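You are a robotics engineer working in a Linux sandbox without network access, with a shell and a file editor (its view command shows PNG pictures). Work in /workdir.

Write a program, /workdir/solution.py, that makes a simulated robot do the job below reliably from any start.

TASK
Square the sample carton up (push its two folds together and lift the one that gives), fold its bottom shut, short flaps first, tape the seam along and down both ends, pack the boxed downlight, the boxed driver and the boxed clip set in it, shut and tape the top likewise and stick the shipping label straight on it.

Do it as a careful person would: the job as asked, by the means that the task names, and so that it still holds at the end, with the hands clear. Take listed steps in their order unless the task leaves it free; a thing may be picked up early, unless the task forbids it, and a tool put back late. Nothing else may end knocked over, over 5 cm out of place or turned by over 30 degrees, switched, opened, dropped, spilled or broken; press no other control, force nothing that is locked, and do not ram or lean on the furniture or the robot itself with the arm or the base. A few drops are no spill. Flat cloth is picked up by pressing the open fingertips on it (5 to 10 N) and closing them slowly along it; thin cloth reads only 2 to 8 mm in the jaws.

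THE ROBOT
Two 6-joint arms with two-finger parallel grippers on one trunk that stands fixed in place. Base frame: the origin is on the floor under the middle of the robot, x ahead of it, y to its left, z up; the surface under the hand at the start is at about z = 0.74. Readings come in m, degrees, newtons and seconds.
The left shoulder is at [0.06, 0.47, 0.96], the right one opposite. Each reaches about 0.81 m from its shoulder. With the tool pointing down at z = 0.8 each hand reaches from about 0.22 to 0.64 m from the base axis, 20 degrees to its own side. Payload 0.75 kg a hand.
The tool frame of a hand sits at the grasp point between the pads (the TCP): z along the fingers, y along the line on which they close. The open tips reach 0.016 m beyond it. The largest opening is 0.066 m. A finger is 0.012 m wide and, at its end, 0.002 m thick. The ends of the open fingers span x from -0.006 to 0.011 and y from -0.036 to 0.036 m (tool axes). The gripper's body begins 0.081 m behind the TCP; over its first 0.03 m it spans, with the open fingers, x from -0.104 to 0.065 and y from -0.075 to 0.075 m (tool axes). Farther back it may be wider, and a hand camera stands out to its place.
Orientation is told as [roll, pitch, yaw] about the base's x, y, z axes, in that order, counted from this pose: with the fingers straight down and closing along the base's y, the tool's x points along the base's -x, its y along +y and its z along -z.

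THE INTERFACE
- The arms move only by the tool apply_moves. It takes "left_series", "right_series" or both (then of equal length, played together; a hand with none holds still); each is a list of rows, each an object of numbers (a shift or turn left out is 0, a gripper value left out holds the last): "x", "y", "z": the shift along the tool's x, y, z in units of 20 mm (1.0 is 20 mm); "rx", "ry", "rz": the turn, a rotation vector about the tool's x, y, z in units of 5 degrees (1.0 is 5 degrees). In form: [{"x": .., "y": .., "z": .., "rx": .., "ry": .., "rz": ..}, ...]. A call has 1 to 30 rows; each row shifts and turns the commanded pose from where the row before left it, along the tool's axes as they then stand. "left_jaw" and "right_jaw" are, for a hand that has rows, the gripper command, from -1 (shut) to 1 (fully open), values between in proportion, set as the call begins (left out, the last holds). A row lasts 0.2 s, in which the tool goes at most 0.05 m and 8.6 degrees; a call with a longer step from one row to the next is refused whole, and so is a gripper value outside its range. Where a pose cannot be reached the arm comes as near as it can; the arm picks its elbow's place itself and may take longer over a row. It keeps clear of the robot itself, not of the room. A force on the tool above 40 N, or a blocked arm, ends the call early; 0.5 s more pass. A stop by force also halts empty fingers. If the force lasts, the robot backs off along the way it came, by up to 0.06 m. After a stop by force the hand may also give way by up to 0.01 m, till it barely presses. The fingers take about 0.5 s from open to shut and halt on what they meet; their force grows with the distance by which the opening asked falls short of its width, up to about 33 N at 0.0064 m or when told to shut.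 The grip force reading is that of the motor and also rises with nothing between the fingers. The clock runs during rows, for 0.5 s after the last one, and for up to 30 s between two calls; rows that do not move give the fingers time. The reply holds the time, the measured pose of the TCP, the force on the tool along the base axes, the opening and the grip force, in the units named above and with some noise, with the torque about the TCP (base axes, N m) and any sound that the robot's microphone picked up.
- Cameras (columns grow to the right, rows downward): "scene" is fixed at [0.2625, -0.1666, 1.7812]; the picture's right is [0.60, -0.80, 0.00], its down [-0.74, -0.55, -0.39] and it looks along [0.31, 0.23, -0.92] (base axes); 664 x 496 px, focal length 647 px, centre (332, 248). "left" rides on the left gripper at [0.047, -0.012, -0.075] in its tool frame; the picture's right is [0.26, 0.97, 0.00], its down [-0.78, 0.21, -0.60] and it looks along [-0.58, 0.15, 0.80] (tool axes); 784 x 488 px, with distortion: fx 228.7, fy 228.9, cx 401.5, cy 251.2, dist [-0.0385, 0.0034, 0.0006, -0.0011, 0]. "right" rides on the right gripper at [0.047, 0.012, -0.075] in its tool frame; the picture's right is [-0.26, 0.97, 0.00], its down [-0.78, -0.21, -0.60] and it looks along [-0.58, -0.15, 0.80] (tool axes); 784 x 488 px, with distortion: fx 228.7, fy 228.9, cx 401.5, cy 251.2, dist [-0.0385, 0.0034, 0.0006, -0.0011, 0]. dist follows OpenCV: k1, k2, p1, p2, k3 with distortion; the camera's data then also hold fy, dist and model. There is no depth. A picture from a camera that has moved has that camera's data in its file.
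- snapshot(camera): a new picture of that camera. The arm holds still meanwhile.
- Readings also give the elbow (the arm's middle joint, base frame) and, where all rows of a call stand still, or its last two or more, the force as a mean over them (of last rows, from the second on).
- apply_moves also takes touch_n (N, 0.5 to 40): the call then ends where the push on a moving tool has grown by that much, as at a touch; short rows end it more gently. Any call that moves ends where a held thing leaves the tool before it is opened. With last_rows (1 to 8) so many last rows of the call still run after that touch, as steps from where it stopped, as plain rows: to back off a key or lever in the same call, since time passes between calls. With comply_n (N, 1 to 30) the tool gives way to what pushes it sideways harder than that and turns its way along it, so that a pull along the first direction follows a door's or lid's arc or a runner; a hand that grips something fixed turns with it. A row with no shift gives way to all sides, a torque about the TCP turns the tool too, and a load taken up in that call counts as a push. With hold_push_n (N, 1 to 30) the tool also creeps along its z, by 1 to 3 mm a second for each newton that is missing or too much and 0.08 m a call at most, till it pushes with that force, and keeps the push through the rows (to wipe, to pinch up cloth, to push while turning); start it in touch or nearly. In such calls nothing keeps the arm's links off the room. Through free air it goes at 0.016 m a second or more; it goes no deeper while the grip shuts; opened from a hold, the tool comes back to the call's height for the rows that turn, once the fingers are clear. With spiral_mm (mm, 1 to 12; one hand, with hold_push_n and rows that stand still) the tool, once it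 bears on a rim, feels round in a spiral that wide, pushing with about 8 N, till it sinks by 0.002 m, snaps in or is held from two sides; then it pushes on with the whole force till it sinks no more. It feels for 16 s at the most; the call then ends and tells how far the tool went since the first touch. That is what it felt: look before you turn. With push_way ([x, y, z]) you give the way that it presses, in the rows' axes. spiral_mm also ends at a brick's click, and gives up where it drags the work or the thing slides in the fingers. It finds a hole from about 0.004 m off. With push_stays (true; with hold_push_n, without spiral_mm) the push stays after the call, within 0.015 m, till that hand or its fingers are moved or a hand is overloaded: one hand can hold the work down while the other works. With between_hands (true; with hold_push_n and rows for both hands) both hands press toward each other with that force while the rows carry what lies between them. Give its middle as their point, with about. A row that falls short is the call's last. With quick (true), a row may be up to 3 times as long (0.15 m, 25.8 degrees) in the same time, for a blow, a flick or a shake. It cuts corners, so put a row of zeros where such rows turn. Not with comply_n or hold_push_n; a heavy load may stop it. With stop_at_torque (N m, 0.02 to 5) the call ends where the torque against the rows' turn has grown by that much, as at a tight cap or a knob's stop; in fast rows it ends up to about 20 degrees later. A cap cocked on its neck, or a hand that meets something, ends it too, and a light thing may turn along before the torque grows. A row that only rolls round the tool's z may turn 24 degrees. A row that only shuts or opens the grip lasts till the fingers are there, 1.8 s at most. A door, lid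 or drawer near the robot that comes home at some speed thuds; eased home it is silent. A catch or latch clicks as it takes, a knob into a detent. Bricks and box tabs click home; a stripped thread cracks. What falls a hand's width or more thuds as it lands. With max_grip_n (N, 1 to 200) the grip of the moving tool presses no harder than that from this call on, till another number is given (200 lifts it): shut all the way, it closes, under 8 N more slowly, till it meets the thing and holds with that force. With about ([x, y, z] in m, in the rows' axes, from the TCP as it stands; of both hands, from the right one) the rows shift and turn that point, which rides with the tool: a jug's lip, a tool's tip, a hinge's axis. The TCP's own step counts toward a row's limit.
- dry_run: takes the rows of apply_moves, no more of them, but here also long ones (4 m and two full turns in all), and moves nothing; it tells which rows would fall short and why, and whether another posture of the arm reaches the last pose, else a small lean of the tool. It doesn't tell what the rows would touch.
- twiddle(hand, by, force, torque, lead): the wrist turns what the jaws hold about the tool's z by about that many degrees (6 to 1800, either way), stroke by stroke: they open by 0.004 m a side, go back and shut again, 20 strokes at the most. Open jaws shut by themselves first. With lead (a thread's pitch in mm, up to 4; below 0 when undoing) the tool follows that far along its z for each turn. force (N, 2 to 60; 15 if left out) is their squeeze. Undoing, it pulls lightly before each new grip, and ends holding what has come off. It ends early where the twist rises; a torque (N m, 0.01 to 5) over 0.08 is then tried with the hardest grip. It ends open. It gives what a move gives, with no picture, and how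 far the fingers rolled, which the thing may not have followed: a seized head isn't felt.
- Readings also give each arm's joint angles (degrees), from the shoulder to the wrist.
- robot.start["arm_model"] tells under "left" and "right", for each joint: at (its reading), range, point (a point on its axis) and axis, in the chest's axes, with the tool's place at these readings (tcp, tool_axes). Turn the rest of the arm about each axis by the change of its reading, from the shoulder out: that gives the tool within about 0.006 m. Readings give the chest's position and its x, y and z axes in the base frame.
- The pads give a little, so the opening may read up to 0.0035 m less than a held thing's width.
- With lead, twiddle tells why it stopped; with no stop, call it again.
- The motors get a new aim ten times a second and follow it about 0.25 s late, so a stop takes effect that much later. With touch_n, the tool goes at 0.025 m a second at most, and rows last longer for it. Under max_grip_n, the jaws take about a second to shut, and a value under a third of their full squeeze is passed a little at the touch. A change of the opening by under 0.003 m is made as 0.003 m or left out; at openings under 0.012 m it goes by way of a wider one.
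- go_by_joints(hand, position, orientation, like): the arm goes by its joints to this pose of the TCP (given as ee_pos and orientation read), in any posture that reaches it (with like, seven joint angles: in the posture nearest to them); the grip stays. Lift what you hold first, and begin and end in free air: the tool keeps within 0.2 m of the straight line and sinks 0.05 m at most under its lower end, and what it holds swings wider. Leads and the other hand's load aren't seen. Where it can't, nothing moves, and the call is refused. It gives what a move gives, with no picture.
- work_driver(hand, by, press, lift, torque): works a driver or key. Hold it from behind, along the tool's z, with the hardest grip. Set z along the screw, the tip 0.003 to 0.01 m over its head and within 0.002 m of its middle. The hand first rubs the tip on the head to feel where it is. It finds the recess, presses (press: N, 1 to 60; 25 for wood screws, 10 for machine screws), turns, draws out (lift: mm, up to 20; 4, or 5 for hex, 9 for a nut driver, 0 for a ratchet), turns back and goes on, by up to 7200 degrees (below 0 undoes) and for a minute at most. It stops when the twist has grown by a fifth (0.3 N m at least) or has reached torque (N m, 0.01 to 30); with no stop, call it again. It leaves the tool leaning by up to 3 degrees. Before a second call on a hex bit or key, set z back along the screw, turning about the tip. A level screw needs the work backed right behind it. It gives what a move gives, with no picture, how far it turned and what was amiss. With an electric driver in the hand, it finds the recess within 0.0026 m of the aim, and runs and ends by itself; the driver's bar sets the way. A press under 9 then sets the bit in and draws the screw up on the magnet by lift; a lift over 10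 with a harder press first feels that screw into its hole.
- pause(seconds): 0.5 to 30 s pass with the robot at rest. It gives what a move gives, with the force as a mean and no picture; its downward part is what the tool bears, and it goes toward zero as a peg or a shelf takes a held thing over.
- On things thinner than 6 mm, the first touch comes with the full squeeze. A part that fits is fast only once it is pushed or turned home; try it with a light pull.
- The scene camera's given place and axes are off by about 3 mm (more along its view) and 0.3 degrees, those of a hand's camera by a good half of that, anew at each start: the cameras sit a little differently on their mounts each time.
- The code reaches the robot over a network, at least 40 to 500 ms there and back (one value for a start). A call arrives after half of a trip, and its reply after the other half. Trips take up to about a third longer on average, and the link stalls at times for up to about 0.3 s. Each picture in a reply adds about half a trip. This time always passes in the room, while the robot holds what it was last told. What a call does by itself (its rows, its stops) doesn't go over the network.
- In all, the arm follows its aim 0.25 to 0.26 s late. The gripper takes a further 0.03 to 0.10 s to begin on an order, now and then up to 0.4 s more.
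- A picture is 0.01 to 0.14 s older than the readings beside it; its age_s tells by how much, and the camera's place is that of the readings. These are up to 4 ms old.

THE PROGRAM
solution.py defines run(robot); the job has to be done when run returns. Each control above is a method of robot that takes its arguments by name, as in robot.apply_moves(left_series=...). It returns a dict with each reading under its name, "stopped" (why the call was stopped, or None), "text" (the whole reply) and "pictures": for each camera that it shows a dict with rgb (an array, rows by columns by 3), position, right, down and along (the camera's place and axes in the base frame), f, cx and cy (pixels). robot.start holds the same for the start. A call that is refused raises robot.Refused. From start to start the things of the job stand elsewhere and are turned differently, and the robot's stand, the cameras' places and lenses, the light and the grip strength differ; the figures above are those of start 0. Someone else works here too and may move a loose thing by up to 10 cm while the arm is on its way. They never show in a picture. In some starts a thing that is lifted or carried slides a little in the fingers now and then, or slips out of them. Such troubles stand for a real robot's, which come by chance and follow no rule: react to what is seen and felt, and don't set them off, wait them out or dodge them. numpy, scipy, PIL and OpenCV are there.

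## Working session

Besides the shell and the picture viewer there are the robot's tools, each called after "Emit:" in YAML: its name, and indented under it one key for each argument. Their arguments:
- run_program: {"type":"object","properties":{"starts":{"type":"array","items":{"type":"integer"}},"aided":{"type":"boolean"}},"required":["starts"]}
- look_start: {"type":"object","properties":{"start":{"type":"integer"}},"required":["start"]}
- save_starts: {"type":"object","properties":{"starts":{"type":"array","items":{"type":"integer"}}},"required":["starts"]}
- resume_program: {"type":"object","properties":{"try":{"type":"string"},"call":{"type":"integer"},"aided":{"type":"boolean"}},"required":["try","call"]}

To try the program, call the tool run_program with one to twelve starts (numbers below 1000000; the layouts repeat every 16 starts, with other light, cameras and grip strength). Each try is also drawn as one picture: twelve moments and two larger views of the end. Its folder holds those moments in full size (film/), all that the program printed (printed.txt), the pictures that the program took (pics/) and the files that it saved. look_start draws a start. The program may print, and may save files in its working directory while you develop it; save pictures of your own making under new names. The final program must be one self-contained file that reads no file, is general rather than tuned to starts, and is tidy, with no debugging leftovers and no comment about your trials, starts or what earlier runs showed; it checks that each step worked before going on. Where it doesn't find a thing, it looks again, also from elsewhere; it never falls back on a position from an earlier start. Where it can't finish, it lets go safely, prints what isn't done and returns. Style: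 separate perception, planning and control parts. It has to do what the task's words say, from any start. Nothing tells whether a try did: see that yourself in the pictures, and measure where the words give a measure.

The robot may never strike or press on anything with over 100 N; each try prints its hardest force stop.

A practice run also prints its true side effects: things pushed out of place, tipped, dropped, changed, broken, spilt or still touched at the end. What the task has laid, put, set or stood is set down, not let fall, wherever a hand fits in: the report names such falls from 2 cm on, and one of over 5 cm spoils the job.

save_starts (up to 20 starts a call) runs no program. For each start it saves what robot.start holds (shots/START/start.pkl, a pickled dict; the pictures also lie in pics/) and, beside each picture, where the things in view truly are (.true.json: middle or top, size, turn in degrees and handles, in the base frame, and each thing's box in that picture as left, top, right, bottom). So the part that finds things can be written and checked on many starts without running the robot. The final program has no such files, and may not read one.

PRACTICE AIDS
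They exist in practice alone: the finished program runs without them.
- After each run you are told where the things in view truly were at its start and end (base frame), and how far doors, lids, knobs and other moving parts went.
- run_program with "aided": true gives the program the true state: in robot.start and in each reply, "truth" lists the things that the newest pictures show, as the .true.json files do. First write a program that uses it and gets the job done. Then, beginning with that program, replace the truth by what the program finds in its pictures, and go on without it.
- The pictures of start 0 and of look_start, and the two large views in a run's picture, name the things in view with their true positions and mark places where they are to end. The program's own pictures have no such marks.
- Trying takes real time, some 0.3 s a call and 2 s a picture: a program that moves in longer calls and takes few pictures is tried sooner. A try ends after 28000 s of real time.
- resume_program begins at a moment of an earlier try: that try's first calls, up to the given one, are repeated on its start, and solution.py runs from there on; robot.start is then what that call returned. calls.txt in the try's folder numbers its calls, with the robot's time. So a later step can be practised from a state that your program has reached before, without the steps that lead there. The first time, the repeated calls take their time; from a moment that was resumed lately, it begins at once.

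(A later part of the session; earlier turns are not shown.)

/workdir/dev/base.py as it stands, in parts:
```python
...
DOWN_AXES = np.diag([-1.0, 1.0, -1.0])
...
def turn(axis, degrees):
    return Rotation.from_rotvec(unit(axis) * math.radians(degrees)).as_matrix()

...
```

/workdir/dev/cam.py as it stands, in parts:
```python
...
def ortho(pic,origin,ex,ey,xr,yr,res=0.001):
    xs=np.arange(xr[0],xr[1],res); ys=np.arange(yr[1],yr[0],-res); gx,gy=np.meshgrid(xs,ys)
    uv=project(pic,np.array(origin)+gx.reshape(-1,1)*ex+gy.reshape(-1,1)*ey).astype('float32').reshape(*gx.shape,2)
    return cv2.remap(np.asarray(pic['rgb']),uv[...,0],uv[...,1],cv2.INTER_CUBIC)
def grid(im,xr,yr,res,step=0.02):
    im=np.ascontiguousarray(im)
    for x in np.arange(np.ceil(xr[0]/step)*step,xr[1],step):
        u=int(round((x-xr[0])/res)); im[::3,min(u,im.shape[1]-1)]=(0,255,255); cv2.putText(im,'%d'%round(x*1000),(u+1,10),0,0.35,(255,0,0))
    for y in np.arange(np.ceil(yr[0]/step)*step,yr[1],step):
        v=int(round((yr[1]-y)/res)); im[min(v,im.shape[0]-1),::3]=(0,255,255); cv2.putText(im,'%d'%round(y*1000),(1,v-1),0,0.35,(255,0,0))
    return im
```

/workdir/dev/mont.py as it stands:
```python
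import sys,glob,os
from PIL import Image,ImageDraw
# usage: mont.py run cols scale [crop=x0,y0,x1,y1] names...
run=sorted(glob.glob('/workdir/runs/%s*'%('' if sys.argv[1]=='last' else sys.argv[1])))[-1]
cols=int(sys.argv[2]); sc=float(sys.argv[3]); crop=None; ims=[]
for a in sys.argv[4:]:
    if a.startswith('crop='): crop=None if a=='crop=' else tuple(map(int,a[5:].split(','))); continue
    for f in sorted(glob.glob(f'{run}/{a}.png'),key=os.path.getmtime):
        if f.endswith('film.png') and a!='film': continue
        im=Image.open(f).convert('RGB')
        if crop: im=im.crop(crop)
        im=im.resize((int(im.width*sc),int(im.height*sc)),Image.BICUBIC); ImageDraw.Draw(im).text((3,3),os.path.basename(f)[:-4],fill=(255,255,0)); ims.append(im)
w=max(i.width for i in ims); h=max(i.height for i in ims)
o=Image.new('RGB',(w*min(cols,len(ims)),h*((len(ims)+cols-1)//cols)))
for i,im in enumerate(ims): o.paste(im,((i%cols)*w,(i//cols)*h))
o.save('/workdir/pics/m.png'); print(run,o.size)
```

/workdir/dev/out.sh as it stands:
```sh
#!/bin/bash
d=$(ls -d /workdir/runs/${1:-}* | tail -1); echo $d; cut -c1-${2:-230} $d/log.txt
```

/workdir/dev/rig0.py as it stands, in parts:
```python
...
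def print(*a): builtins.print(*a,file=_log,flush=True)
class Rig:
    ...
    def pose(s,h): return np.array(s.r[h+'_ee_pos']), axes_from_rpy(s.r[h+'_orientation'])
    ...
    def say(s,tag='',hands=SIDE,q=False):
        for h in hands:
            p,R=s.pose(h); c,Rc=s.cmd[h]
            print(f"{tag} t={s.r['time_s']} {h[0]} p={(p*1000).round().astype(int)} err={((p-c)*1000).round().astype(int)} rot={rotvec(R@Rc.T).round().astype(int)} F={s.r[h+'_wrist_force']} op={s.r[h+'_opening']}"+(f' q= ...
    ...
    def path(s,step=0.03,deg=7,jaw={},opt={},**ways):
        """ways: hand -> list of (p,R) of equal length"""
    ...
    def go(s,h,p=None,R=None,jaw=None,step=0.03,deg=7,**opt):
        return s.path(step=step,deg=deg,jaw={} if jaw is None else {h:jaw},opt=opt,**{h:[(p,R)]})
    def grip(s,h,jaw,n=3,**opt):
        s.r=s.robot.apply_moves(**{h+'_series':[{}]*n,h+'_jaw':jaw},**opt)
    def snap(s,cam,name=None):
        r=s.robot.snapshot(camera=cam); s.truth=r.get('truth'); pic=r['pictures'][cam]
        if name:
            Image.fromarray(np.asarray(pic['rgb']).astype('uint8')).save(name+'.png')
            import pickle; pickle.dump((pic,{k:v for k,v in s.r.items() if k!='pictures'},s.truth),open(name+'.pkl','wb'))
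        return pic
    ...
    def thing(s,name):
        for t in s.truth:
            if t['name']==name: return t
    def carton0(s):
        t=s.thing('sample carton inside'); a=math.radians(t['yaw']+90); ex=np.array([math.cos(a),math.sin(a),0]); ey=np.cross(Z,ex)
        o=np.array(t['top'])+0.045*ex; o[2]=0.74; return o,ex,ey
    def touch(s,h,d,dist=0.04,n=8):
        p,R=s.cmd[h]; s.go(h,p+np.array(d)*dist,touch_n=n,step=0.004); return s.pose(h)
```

View /workdir/pics/m.png

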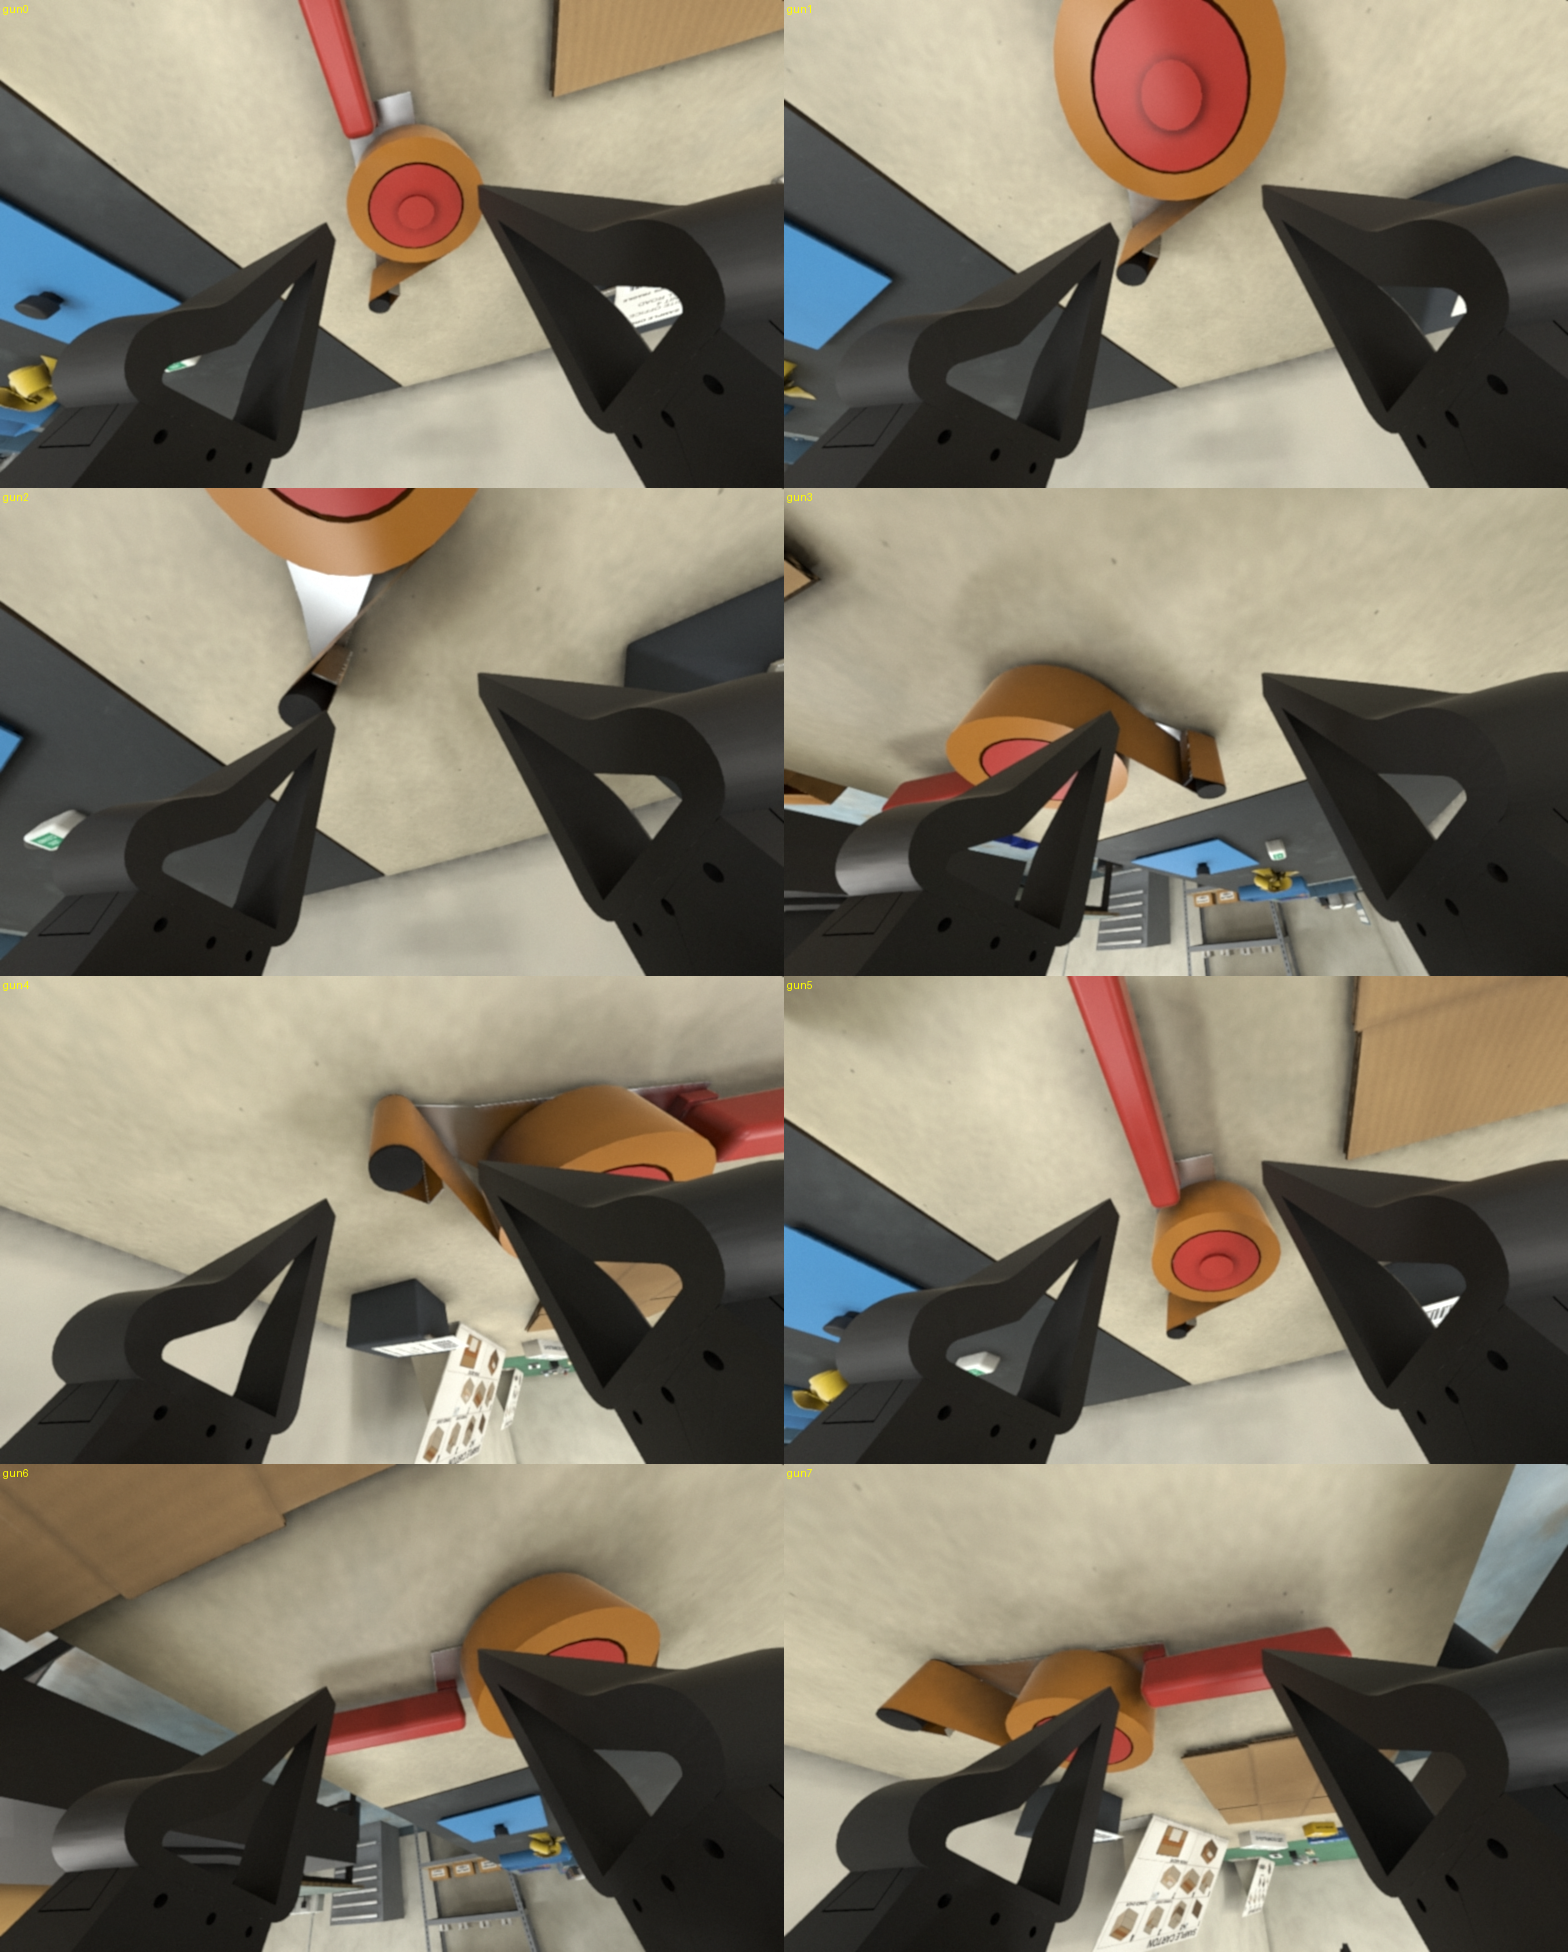

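```bash
cd /workdir; python3 - <<'E'
import pickle,sys,numpy as np,cv2,json
sys.path.insert(0,'dev')
from cam import *; from base import *
from PIL import Image
ims=[]
for s in (3,6,12):
    p=pickle.load(open(f'shots/{s}/start.pkl','rb')); pic=p['pictures']['scene']
    t=[t for t in json.load(open(f'shots/{s}/pics/000_scene.true.json'))['things'] if t['name']=='red tape gun']
    if not t: continue
    t=t[0]; F=turn(Z,t['yaw']); c=np.array(t['centre']); print(t)
    row=[]
    for z in (0.794,):
        c[2]=z; xr=(-0.18,0.18); yr=(-0.08,0.09)
        row.append(grid(ortho(pic,c,F[:,0],F[:,1],xr,yr,0.0005),xr,yr,0.0005))
    ims.append(np.hstack(row))
ims2=[]
for n in ('gun0','gun1','gun5'):
    pic,r,tr=pickle.load(open(f'runs/013_start11/{n}.pkl','rb'))
    c=np.array([0.428,-0.428,0.794]); F=turn(Z,-16)
    ims2.append(grid(ortho(pic,c,F[:,0],F[:,1],xr,yr,0.0005),xr,yr,0.0005))
Image.fromarray(np.hstack([np.vstack(ims),np.vstack(ims2)])).save('pics/m.png')
E
```

```text
{'name': 'red tape gun', 'centre': [0.399, -0.457, 0.769], 'size': [0.307, 0.125, 0.058], 'yaw': 5.0, 'tilt': 0, 'foot_top_z': [0.74, 0.798], 'handles': [[0.307, -0.482, 0.769]], 'box': [533, 262, 619, 404]}Traceback (most recent call last):
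  File "<stdin>", line 21, in <module>
    return _nx.concatenate(arrs, 1, dtype=dtype, casting=casting)
           ~~~~~~~~~~~~~~~^^^^^^^^^^^^^^^^^^^^^^^^^^^^^^^^^^^^^^^
ValueError: all the input array dimensions except for the concatenation axis must match exactly, but along dimension 0, the array at index 0 has size 340 and the array at index 1 has size 1020
```

View /workdir/pics/m.png

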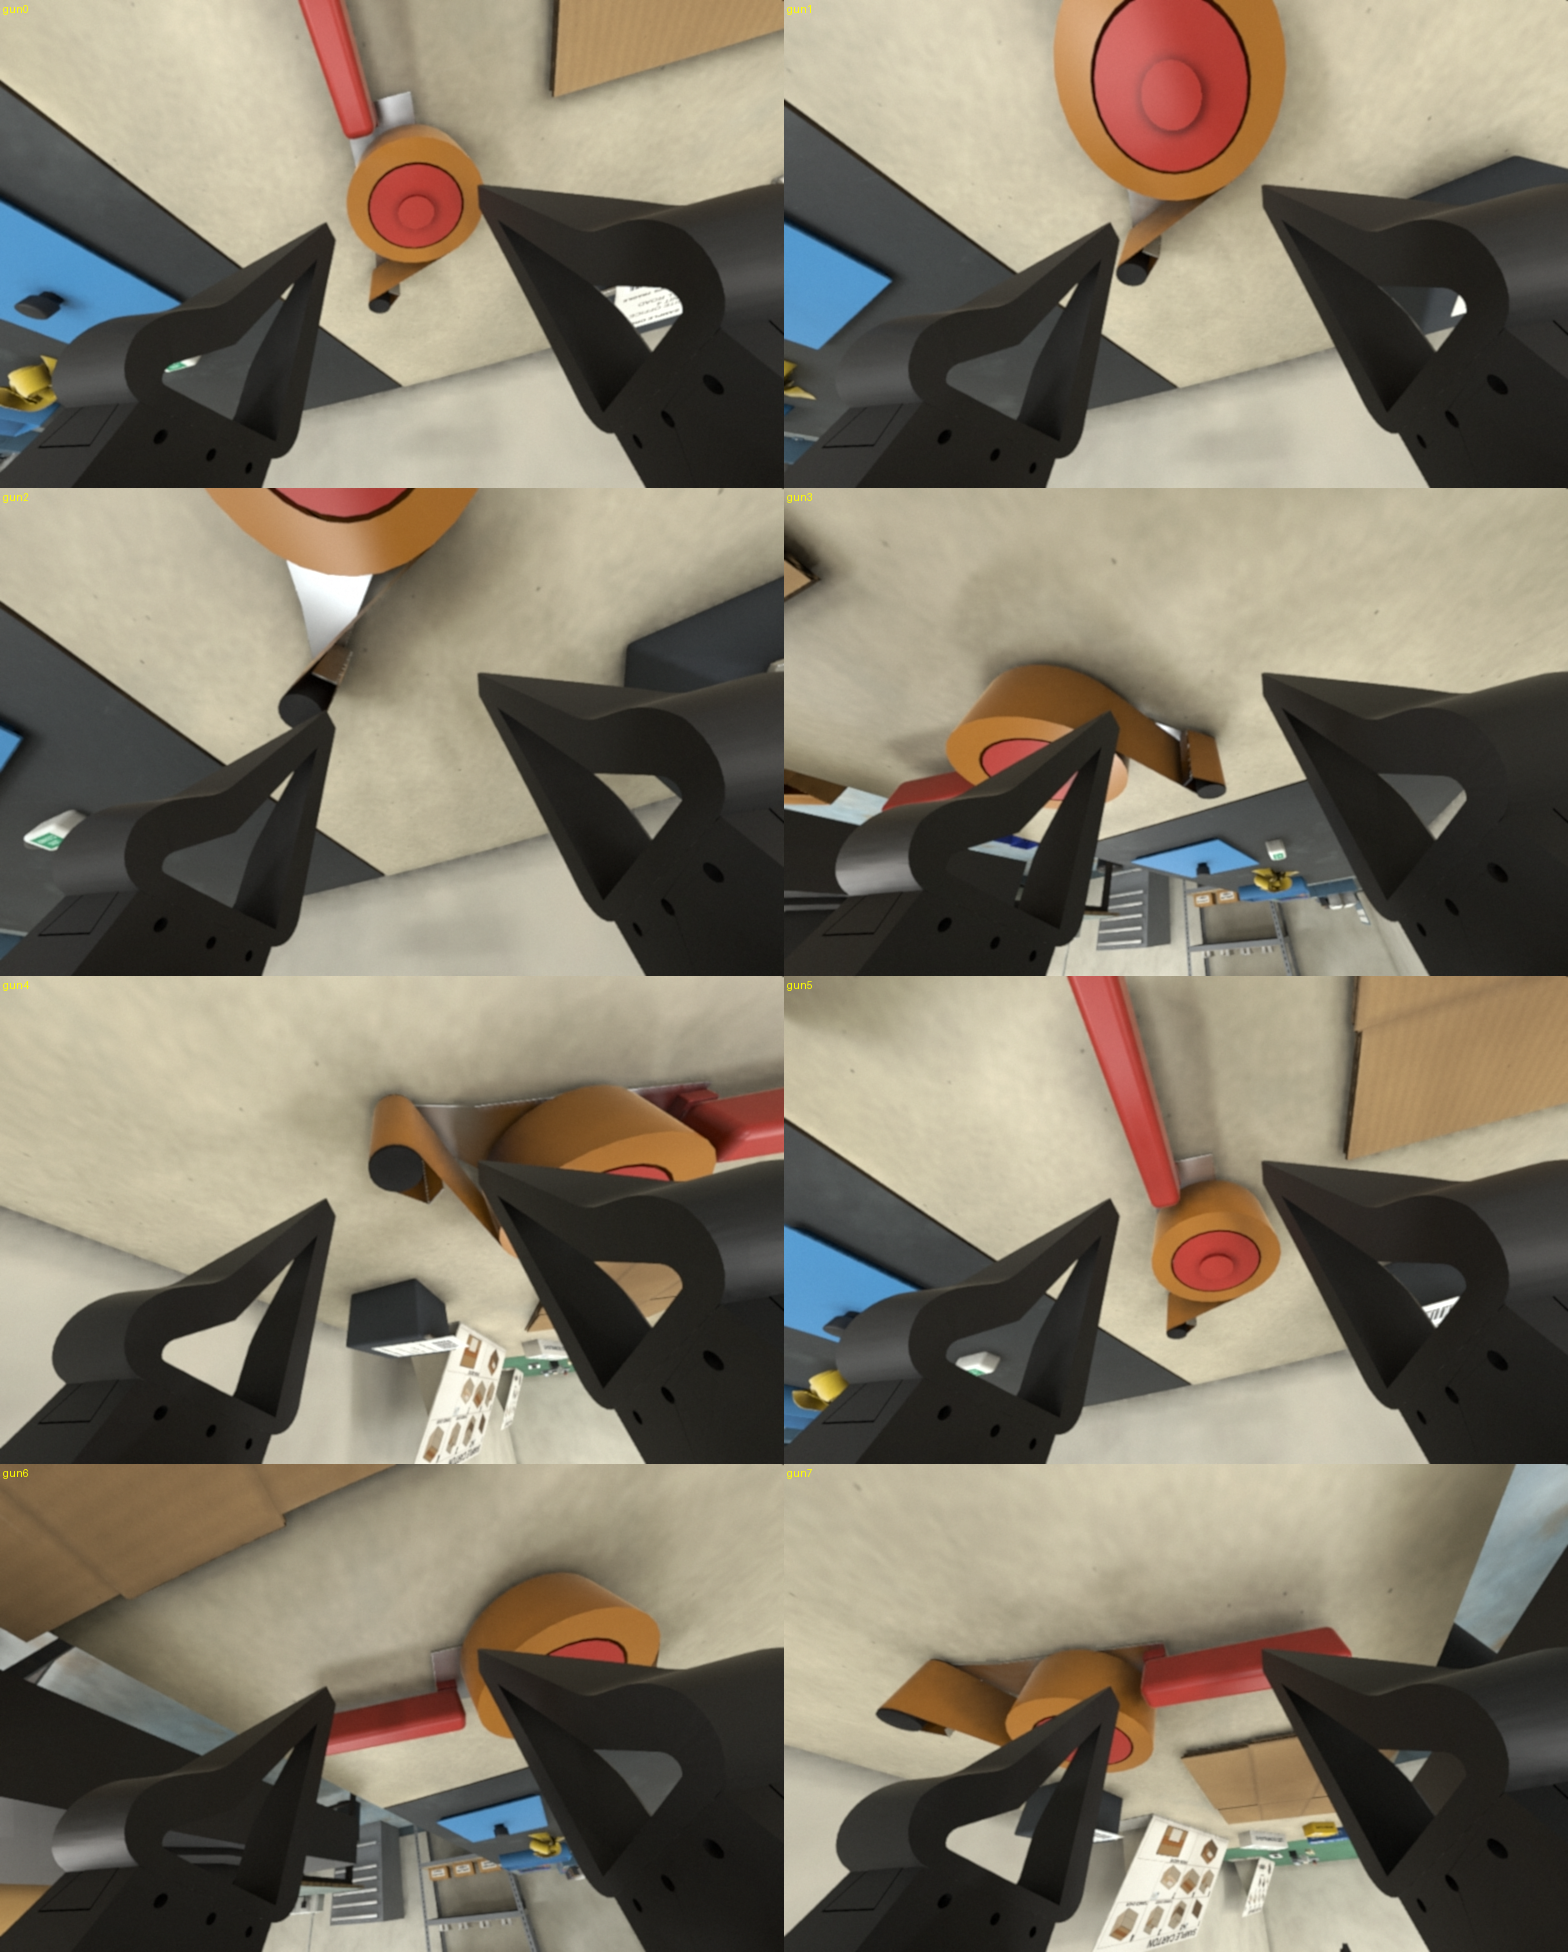

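```bash
cd /workdir; python3 - <<'E' 
import pickle,sys,numpy as np,cv2,json
sys.path.insert(0,'dev')
from cam import *; from base import *
from PIL import Image
ims=[];xr=(-0.18,0.18); yr=(-0.08,0.09)
for s in (3,11):
    p=pickle.load(open(f'shots/{s}/start.pkl','rb')); pic=p['pictures']['scene']
    t=[t for t in json.load(open(f'shots/{s}/pics/000_scene.true.json'))['things'] if t['name']=='red tape gun'][0]
    F=turn(Z,t['yaw']); c=np.array(t['centre']); c[2]=0.794
    ims.append(grid(ortho(pic,c,F[:,0],F[:,1],xr,yr,0.0005),xr,yr,0.0005))
ims2=[]
for n in ('gun1','gun5'):
    pic,r,tr=pickle.load(open(f'runs/013_start11/{n}.pkl','rb'))
    c=np.array([0.428,-0.428,0.794]); F=turn(Z,-16)
    ims2.append(grid(ortho(pic,c,F[:,0],F[:,1],xr,yr,0.0005),xr,yr,0.0005))
Image.fromarray(np.hstack([np.vstack(ims),np.vstack(ims2)])).save('pics/m.png'); print('ok')
E
```

```text
ok
```

View /workdir/pics/m.png

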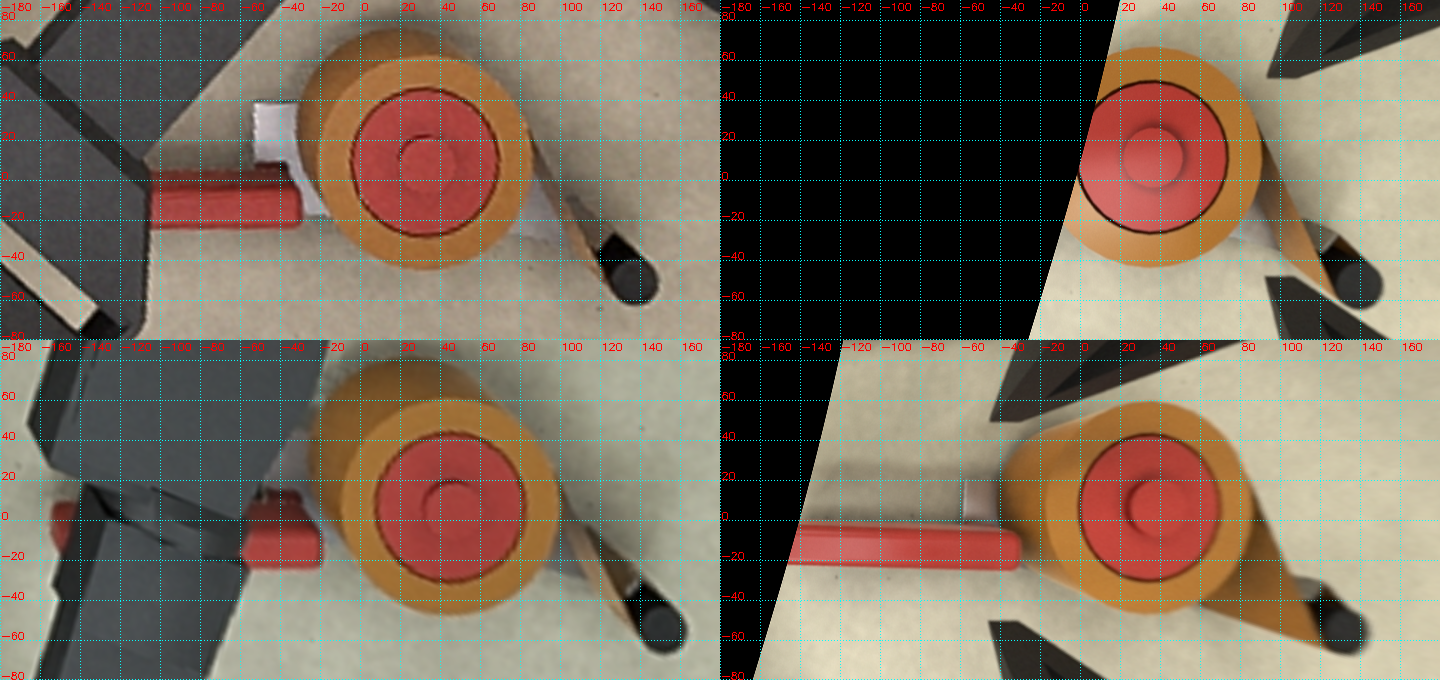

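```bash
cd /workdir
cat > solution.py <<'E'
import sys; sys.path.insert(0,'/workdir/dev')
from rig0 import *
ROLLER=np.array([0.1425,-0.0515,0])
def run(robot):
    g=Rig(robot); D=DOWN_AXES
    o,ex,ey=g.carton0()
    t=g.thing('red tape gun')
    c=np.array(t['centre']); F=turn(Z,t['yaw'])
    Rg=turn(Y,-30)@D; pg=np.array([-0.047,-0.017,-0.010])
    def rel(tag):
        g.snap('right',tag+'r'); t=g.thing('red tape gun'); p,R=g.pose('right')
        G=R@Rg.T; 
        if t: print(tag,'centre off',((np.array(t['centre'])-(p-G@pg))@G*1000).round(),'handle off',((np.array(t['handles'][0])-(p+G@(np.array([-0.094,-0.017,0])-pg)))@G*1000).round(),t['yaw'],t['tilt'],[x['name'] for x in g.truth if 'tape' in x['name']])
        g.say(tag,['right'],q=True)
    g.go('right',c+F@pg+Z*0.12,F@Rg)
    g.go('right',c+F@pg,F@Rg,step=0.015); rel('a')
    g.grip('right',-1,5); rel('b')
    g.go('right',c+F@pg+Z*0.15,step=0.015); rel('c')
    def gun(P,phi):
        G=turn(Y,phi)@np.column_stack([X,Z,-Y]); return P+G@(pg-ROLLER),G@Rg
    g.path(jaw={'left':-1},left=[(o+ey*0.06+Z*0.1,turn(X,-25)@D),(o+ey*0.06+Z*0.04,None)]); g.touch('left',-Z); g.go('left',g.cmd['left'][0]-Z*0.003); g.say('l',['left'])
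    P=np.array([0.47,-0.13,0.85])
    g.go('right',*gun(P,60)); rel('d'); g.snap('scene','d')
    P[2]=0.79; g.go('right',*gun(P,60)); rel('e')
E
```

```text
(no output)
```

Emit:
run_program:
  starts: [11]
  aided: true

```text
start 11: the program ran to its end; ended at 22 s after 15 calls; force stops 0; side effects: order left is still touched; order gun is still touched; picture: runs/014_start11/film.png
truly, at the start (base frame, m): sample carton middle [0.378, 0.009, 0.742], turned -102.0 degrees; boxed downlight middle [0.495, 0.324, 0.761], turned -60.0 degrees; sample carton inside top [0.334, 0.018, 0.828], turned -102.0 degrees; boxed driver middle [0.305, 0.422, 0.756], turned 6.0 degrees; boxed clip set middle [0.321, 0.292, 0.755], turned -37.0 degrees; shipping label middle [0.66, -0.255, 0.815], turned -91.0 degrees; sample carton back wall middle [0.343, -0.158, 0.752], turned to 178.0 degrees (shut 90.0, open 0.0); sample carton back bottom flap middle [0.251, -0.138, 0.752], turned to 0.0 degrees (shut 90.0, open 0.0); sample carton left wall middle [0.385, 0.043, 0.749], turned to 2.0 degrees (shut 90.0, open 0.0); sample carton back top flap middle [0.434, -0.177, 0.752], turned to 0.0 degrees (shut 90.0, open 0.0); sample carton front bottom flap middle [0.286, 0.028, 0.742], turned to 0.0 degrees (shut 90.0, open 0.0); sample carton left bottom flap middle [0.297, 0.062, 0.749], turned to 0.0 degrees (shut 90.0, open 0.0); sample carton front top flap middle [0.469, -0.011, 0.742], turned to 0.0 degrees (shut 90.0, open 0.0); sample carton left top flap middle [0.473, 0.024, 0.749], turned to 0.0 degrees (shut 90.0, open 0.0); leaflet middle [0.727, 0.136, 0.873], turned -86.0 degrees; red tape gun middle [0.428, -0.428, 0.769], turned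 -16.0 degrees
truly, at the end (base frame, m): sample carton middle [0.379, 0.007, 0.742], turned -102.0 degrees; boxed downlight middle [0.495, 0.324, 0.761], turned -60.0 degrees; sample carton inside top [0.335, 0.016, 0.828], turned -102.0 degrees; boxed driver middle [0.305, 0.422, 0.756], turned 6.0 degrees; boxed clip set middle [0.321, 0.292, 0.755], turned -37.0 degrees; shipping label middle [0.66, -0.255, 0.815], turned -91.0 degrees; sample carton left wall middle [0.386, 0.041, 0.749], turned to 2.0 degrees (shut 90.0, open 0.0); red tape gun middle [0.448, -0.134, 0.912], turned 2.0 degrees; sample carton left top flap middle [0.474, 0.023, 0.749], turned to 0.0 degrees (shut 90.0, open 0.0); sample carton left bottom flap middle [0.298, 0.06, 0.749], turned to 0.0 degrees (shut 90.0, open 0.0); sample carton front top flap middle [0.47, -0.013, 0.742], turned to 0.0 degrees (shut 90.0, open 0.0); sample carton front bottom flap middle [0.287, 0.026, 0.742], turned to 0.0 degrees (shut 90.0, open 0.0); sample carton back top flap middle [0.435, -0.179, 0.751], turned to 0.5 degrees (shut 90.0, open 0.0); sample carton back wall middle [0.343, -0.159, 0.752], turned to 178.0 degrees (shut 90.0, open 0.0); sample carton back bottom flap middle [0.251, -0.14, 0.752], turned to 0.0 degrees (shut 90.0, open 0.0); leaflet middle [0.727, 0.136, 0.873], turned -86.0 degrees
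truly, parts that move: sample carton back wall turns from 90 (shut) to 0 (open) degrees: 178 at the start, 178 to 178 on the way, 178 at the end; sample carton back bottom flap turns from 90 (shut) to 0 (open) degrees: 0 at the start, 0 to 0 on the way, 0 at the end; sample carton left wall turns from 90 (shut) to 0 (open) degrees: 2 at the start, 2 to 2 on the way, 2 at the end; sample carton back top flap turns from 90 (shut) to 0 (open) degrees: 0 at the start, 0 to 0.5 on the way, 0.5 at the end; sample carton front bottom flap turns from 90 (shut) to 0 (open) degrees: 0 at the start, 0 to 0 on the way, 0 at the end; sample carton left bottom flap turns from 90 (shut) to 0 (open) degrees: 0 at the start, 0 to 0 on the way, 0 at the end; sample carton front top flap turns from 90 (shut) to 0 (open) degrees: 0 at the start, 0 to 0 on the way, 0 at the end; sample carton left top flap turns from 90 (shut) to 0 (open) degrees: 0 at the start, 0 to 0 on the way, 0 at the end
```

```bash
cd /workdir; dev/out.sh; python3 dev/mont.py last 3 0.6 br cr dr er d
```

```text
/workdir/runs/014_start11
a centre off [ 1. -5. -3.] handle off [ 2. -5. -3.] -16.0 0 ['red tape gun']
a t=5.4 r p=[ 378 -426  762] err=[0 5 3] rot=[1 0 0] F=[-3.1, 0.0, 5.5] op=0.0661 q=[  17   19  146 -125   18  156] 
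b centre off [-0.  5. -3.] handle off [ 1.  1. -2.] -15.0 0 ['red tape gun']
b t=7.7 r p=[ 378 -432  761] err=[ 0 -1  2] rot=[ 1  0 -1] F=[-4.7, -4.4, 4.9] op=0.0218 q=[  16   19  146 -126   19  157] 
c centre off [11.  8. -1.] handle off [12.  4.  4.] -14.0 5 ['red tape gun']
c t=10.8 r p=[ 369 -432  897] err=[ -9   0 -12] rot=[0 2 0] F=[0.6, -0.3, -7.7] op=0.0218 q=[ 17 -11 141 -32  30  58] 
l t=16.7 l p=[394  67 765] err=[3 0 3] rot=[0 0 0] F=[-1.4, 2.3, 3.0] op=0.0 
d centre off [17.  0.  0.] handle off [19. -3.  3.] 1.0 90 ['red tape gun']
d t=20.3 r p=[ 400 -124 1009] err=[ -5  -4 -22] rot=[-1  3  0] F=[-3.2, -2.1, -4.2] op=0.0218 q=[ 31   5 116  83  38  44] 
e centre off [18. -4.  1.] handle off [19. -5.  4.] 2.0 90 ['red tape gun']
e t=21.8 r p=[ 405 -122  963] err=[ 0 -2 -9] rot=[ 0  1 -1] F=[0.6, -0.4, 0.6] op=0.0218 q=[ 31  11 119  98  38  25] 
/workdir/runs/014_start11 (1410, 594)
```

View /workdir/pics/m.png

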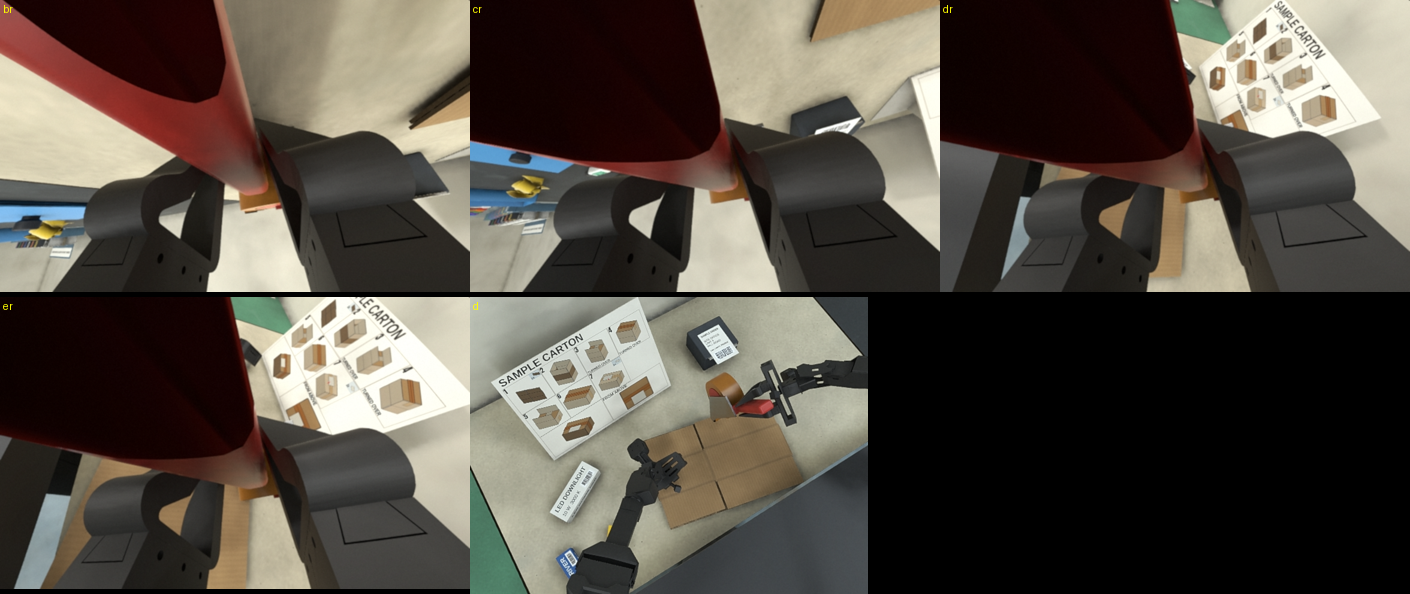

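```bash
cd /workdir; cat > solution.py <<'E'
import sys; sys.path.insert(0,'/workdir/dev')
from rig0 import *
ROLLER=np.array([0.1425,-0.0515,0])
def run(robot):
    g=Rig(robot); D=DOWN_AXES
    Rg=turn(Y,-30)@D; pg=np.array([-0.064,-0.015,-0.010])
    def rel(tag):
        g.snap('left',tag); t=g.thing('red tape gun'); p,R=g.pose('right')
        G=R@Rg.T; 
        if t: print(tag,'centre off',((np.array(t['centre'])-(p-G@pg))@G*1000).round(),'handle off',((np.array(t['handles'][0])-(p+G@(np.array([-0.094,-0.017,0])-pg)))@G*1000).round(),t['yaw'],t['tilt'],[x for x in g.truth if 'tape' in x['name'] and 'gun' not in x['name']],'roller',(1000*(p+G@(ROLLER-pg))).round())
        g.say(tag,['right'])
    def gun(P,phi):
        G=turn(Y,phi)@np.column_stack([X,Z,-Y]); return P+G@(pg-ROLLER),G@Rg
    g.go('left',g.cmd['left'][0]+Z*0.04)
    g.go('left',np.array([0.40,0.0,0.79]),turn(Z,-90)@turn(Y,-35)@D); g.touch('left',-Z); g.go('left',g.cmd['left'][0]-Z*0.004); g.say('l',['left'],q=True)
    P=np.array([0.46,-0.13,0.79])
    g.go('right',*gun(P,60)); rel('a')
    g.touch('right',-Z,0.05,6); rel('b')
    p,R=g.cmd['right']; g.go('right',p-Z*0.002)
    for i in range(3):
        g.go('right',g.cmd['right'][0]-X*0.04,step=0.008); rel('c%d'%i)
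    g.snap('scene','s1')
    g.go('right',g.cmd['right'][0]+np.array([-0.03,0,0.03]),step=0.008); rel('d')
E
```

```text
(no output)
```

Emit:
resume_program:
  try: "014_start11"
  call: 15
  aided: true

```text
start 11: the program ran to its end; ended at 42 s after 18 calls; force stops 0; side effects: order left is still touched; order gun is still touched; picture: runs/015_start11/film.png
truly, at the start (base frame, m): sample carton middle [0.378, 0.009, 0.742], turned -102.0 degrees; boxed downlight middle [0.495, 0.324, 0.761], turned -60.0 degrees; sample carton inside top [0.334, 0.018, 0.828], turned -102.0 degrees; boxed driver middle [0.305, 0.422, 0.756], turned 6.0 degrees; boxed clip set middle [0.321, 0.292, 0.755], turned -37.0 degrees; shipping label middle [0.66, -0.255, 0.815], turned -91.0 degrees; sample carton back wall middle [0.343, -0.158, 0.752], turned to 178.0 degrees (shut 90.0, open 0.0); sample carton back bottom flap middle [0.251, -0.138, 0.752], turned to 0.0 degrees (shut 90.0, open 0.0); sample carton left wall middle [0.385, 0.043, 0.749], turned to 2.0 degrees (shut 90.0, open 0.0); sample carton back top flap middle [0.434, -0.177, 0.752], turned to 0.0 degrees (shut 90.0, open 0.0); sample carton front bottom flap middle [0.286, 0.028, 0.742], turned to 0.0 degrees (shut 90.0, open 0.0); sample carton left bottom flap middle [0.297, 0.062, 0.749], turned to 0.0 degrees (shut 90.0, open 0.0); sample carton front top flap middle [0.469, -0.011, 0.742], turned to 0.0 degrees (shut 90.0, open 0.0); sample carton left top flap middle [0.473, 0.024, 0.749], turned to 0.0 degrees (shut 90.0, open 0.0); leaflet middle [0.727, 0.136, 0.873], turned -86.0 degrees; red tape gun middle [0.428, -0.428, 0.769], turned -16.0 degrees
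truly, at the end (base frame, m): boxed downlight middle [0.495, 0.324, 0.761], turned -60.0 degrees; sample carton inside top [0.335, 0.016, 0.828], turned -102.0 degrees; boxed driver middle [0.305, 0.422, 0.756], turned 6.0 degrees; boxed clip set middle [0.321, 0.292, 0.755], turned -37.0 degrees; shipping label middle [0.66, -0.255, 0.815], turned -91.0 degrees; sample carton left wall middle [0.386, 0.041, 0.749], turned to 2.0 degrees (shut 90.0, open 0.0); sample carton front top flap middle [0.47, -0.013, 0.742], turned to 0.0 degrees (shut 90.0, open 0.0); sample carton left top flap middle [0.474, 0.022, 0.749], turned to 0.0 degrees (shut 90.0, open 0.0); red tape gun middle [0.286, -0.134, 0.931], turned 1.0 degrees; sample carton front bottom flap middle [0.287, 0.026, 0.742], turned to 0.0 degrees (shut 90.0, open 0.0); sample carton left bottom flap middle [0.298, 0.06, 0.749], turned to 0.0 degrees (shut 90.0, open 0.0); sample carton back wall middle [0.343, -0.16, 0.752], turned to 178.0 degrees (shut 90.0, open 0.0); sample carton back top flap middle [0.435, -0.179, 0.751], turned to 0.4 degrees (shut 90.0, open 0.0); sample carton back bottom flap middle [0.252, -0.14, 0.752], turned to 0.0 degrees (shut 90.0, open 0.0); leaflet middle [0.727, 0.136, 0.873], turned -86.0 degrees; label feeder middle [0.686, -0.256, 0.777], turned -91.0 degrees
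truly, parts that move: sample carton back wall turns from 90 (shut) to 0 (open) degrees: 178 at the start, 178 to 178 on the way, 178 at the end; sample carton back bottom flap turns from 90 (shut) to 0 (open) degrees: 0 at the start, 0 to 0 on the way, 0 at the end; sample carton left wall turns from 90 (shut) to 0 (open) degrees: 2 at the start, 2 to 2 on the way, 2 at the end; sample carton back top flap turns from 90 (shut) to 0 (open) degrees: 0 at the start, 0 to 0.5 on the way, 0.4 at the end; sample carton front bottom flap turns from 90 (shut) to 0 (open) degrees: 0 at the start, 0 to 0 on the way, 0 at the end; sample carton left bottom flap turns from 90 (shut) to 0 (open) degrees: 0 at the start, 0 to 0 on the way, 0 at the end; sample carton front top flap turns from 90 (shut) to 0 (open) degrees: 0 at the start, 0 to 0 on the way, 0 at the end; sample carton left top flap turns from 90 (shut) to 0 (open) degrees: 0 at the start, 0 to 0 on the way, 0 at the end
```

```bash
cd /workdir; dev/out.sh; python3 dev/mont.py last 3 0.65 a b c0 c2 d s1
```

```text
/workdir/runs/015_start11
l t=29.1 l p=[400   2 770] err=[0 2 4] rot=[0 0 0] F=[-2.6, 2.2, 2.0] op=0.0 q=[ 46  46  83  46  33 -80] 
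a centre off [ 1. -1.  2.] handle off [ 2. -4.  5.] 2.0 90 [] roller [ 458. -133.  777.]
a t=30.0 r p=[ 390 -121  975] err=[  2  -1 -12] rot=[0 1 0] F=[4.8, 2.7, -6.7] op=0.0218 
b centre off [ 1. -1.  1.] handle off [ 2. -5.  5.] 3.0 90 [] roller [ 464. -130.  764.]
b t=32.9 r p=[ 390 -120  960] err=[2 0 0] rot=[ 0 -1  0] F=[1.6, 1.1, -0.5] op=0.0218 
c0 centre off [ 1. -2.  1.] handle off [ 2. -5.  5.] 3.0 90 [] roller [ 428. -129.  764.]
c0 t=35.5 r p=[ 353 -120  960] err=[5 0 3] rot=[ 0 -1  0] F=[5.1, 2.0, 0.7] op=0.0218 
c1 centre off [ 1. -3.  1.] handle off [ 2. -6.  5.] 3.0 90 [] roller [ 388. -128.  765.]
c1 t=37.5 r p=[ 313 -119  961] err=[5 1 3] rot=[ 0 -1  0] F=[3.3, 2.1, 0.3] op=0.0218 
c2 centre off [ 1. -4.  1.] handle off [ 3. -7.  5.] 3.0 90 [] roller [ 348. -128.  765.]
c2 t=39.5 r p=[ 273 -119  961] err=[5 1 3] rot=[ 0 -1  0] F=[3.9, 2.6, 0.0] op=0.0218 
d centre off [ 2. -2.  2.] handle off [ 3. -6.  6.] 1.0 89 [] roller [ 314. -134.  785.]
d t=41.9 r p=[ 242 -121  982] err=[ 4 -1 -6] rot=[-1  0  0] F=[3.8, 4.1, -4.5] op=0.0218 
/workdir/runs/015_start11 (1527, 644)
```

View /workdir/pics/m.png

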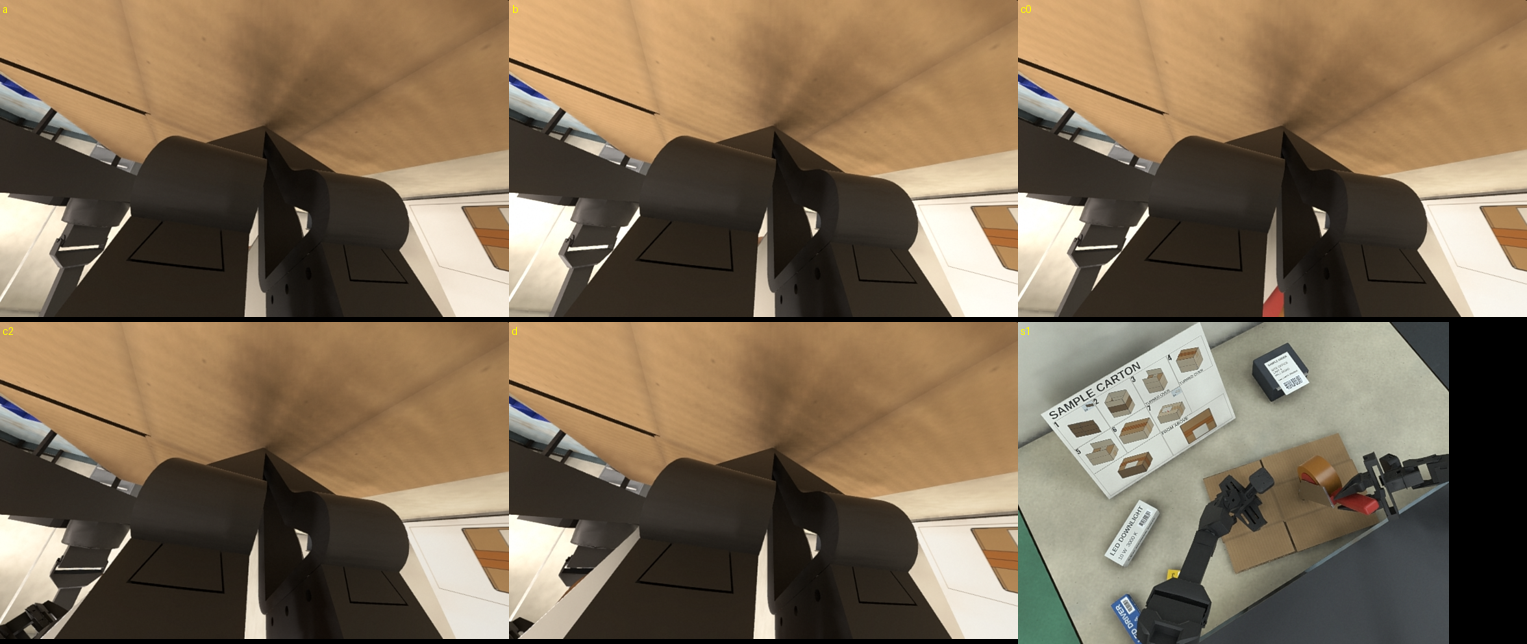

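```bash
cd /workdir; ls runs/015_start11/film; python3 - <<'E'
from PIL import Image
import glob
fs=sorted(glob.glob('/workdir/runs/015_start11/film/*.png'))
a=Image.open(fs[-1]); print(a.size)
b=Image.open('/workdir/runs/015_start11/s1.png')
o=Image.new('RGB',(1320,600))
o.paste(a.crop((280,120,610,420)).resize((660,600),Image.BICUBIC),(0,0)); o.paste(b.crop((280,120,610,420)).resize((660,600),Image.BICUBIC),(660,0)); o.save('pics/m.png')
E
```

```text
00_0s.png
01_5s.png
02_11s.png
03_11s.png
04_16s.png
05_22s.png
06_28s.png
07_34s.png
08_40s.png
09_40s.png
10_40s.png
11_42s.png
(640, 400)
```

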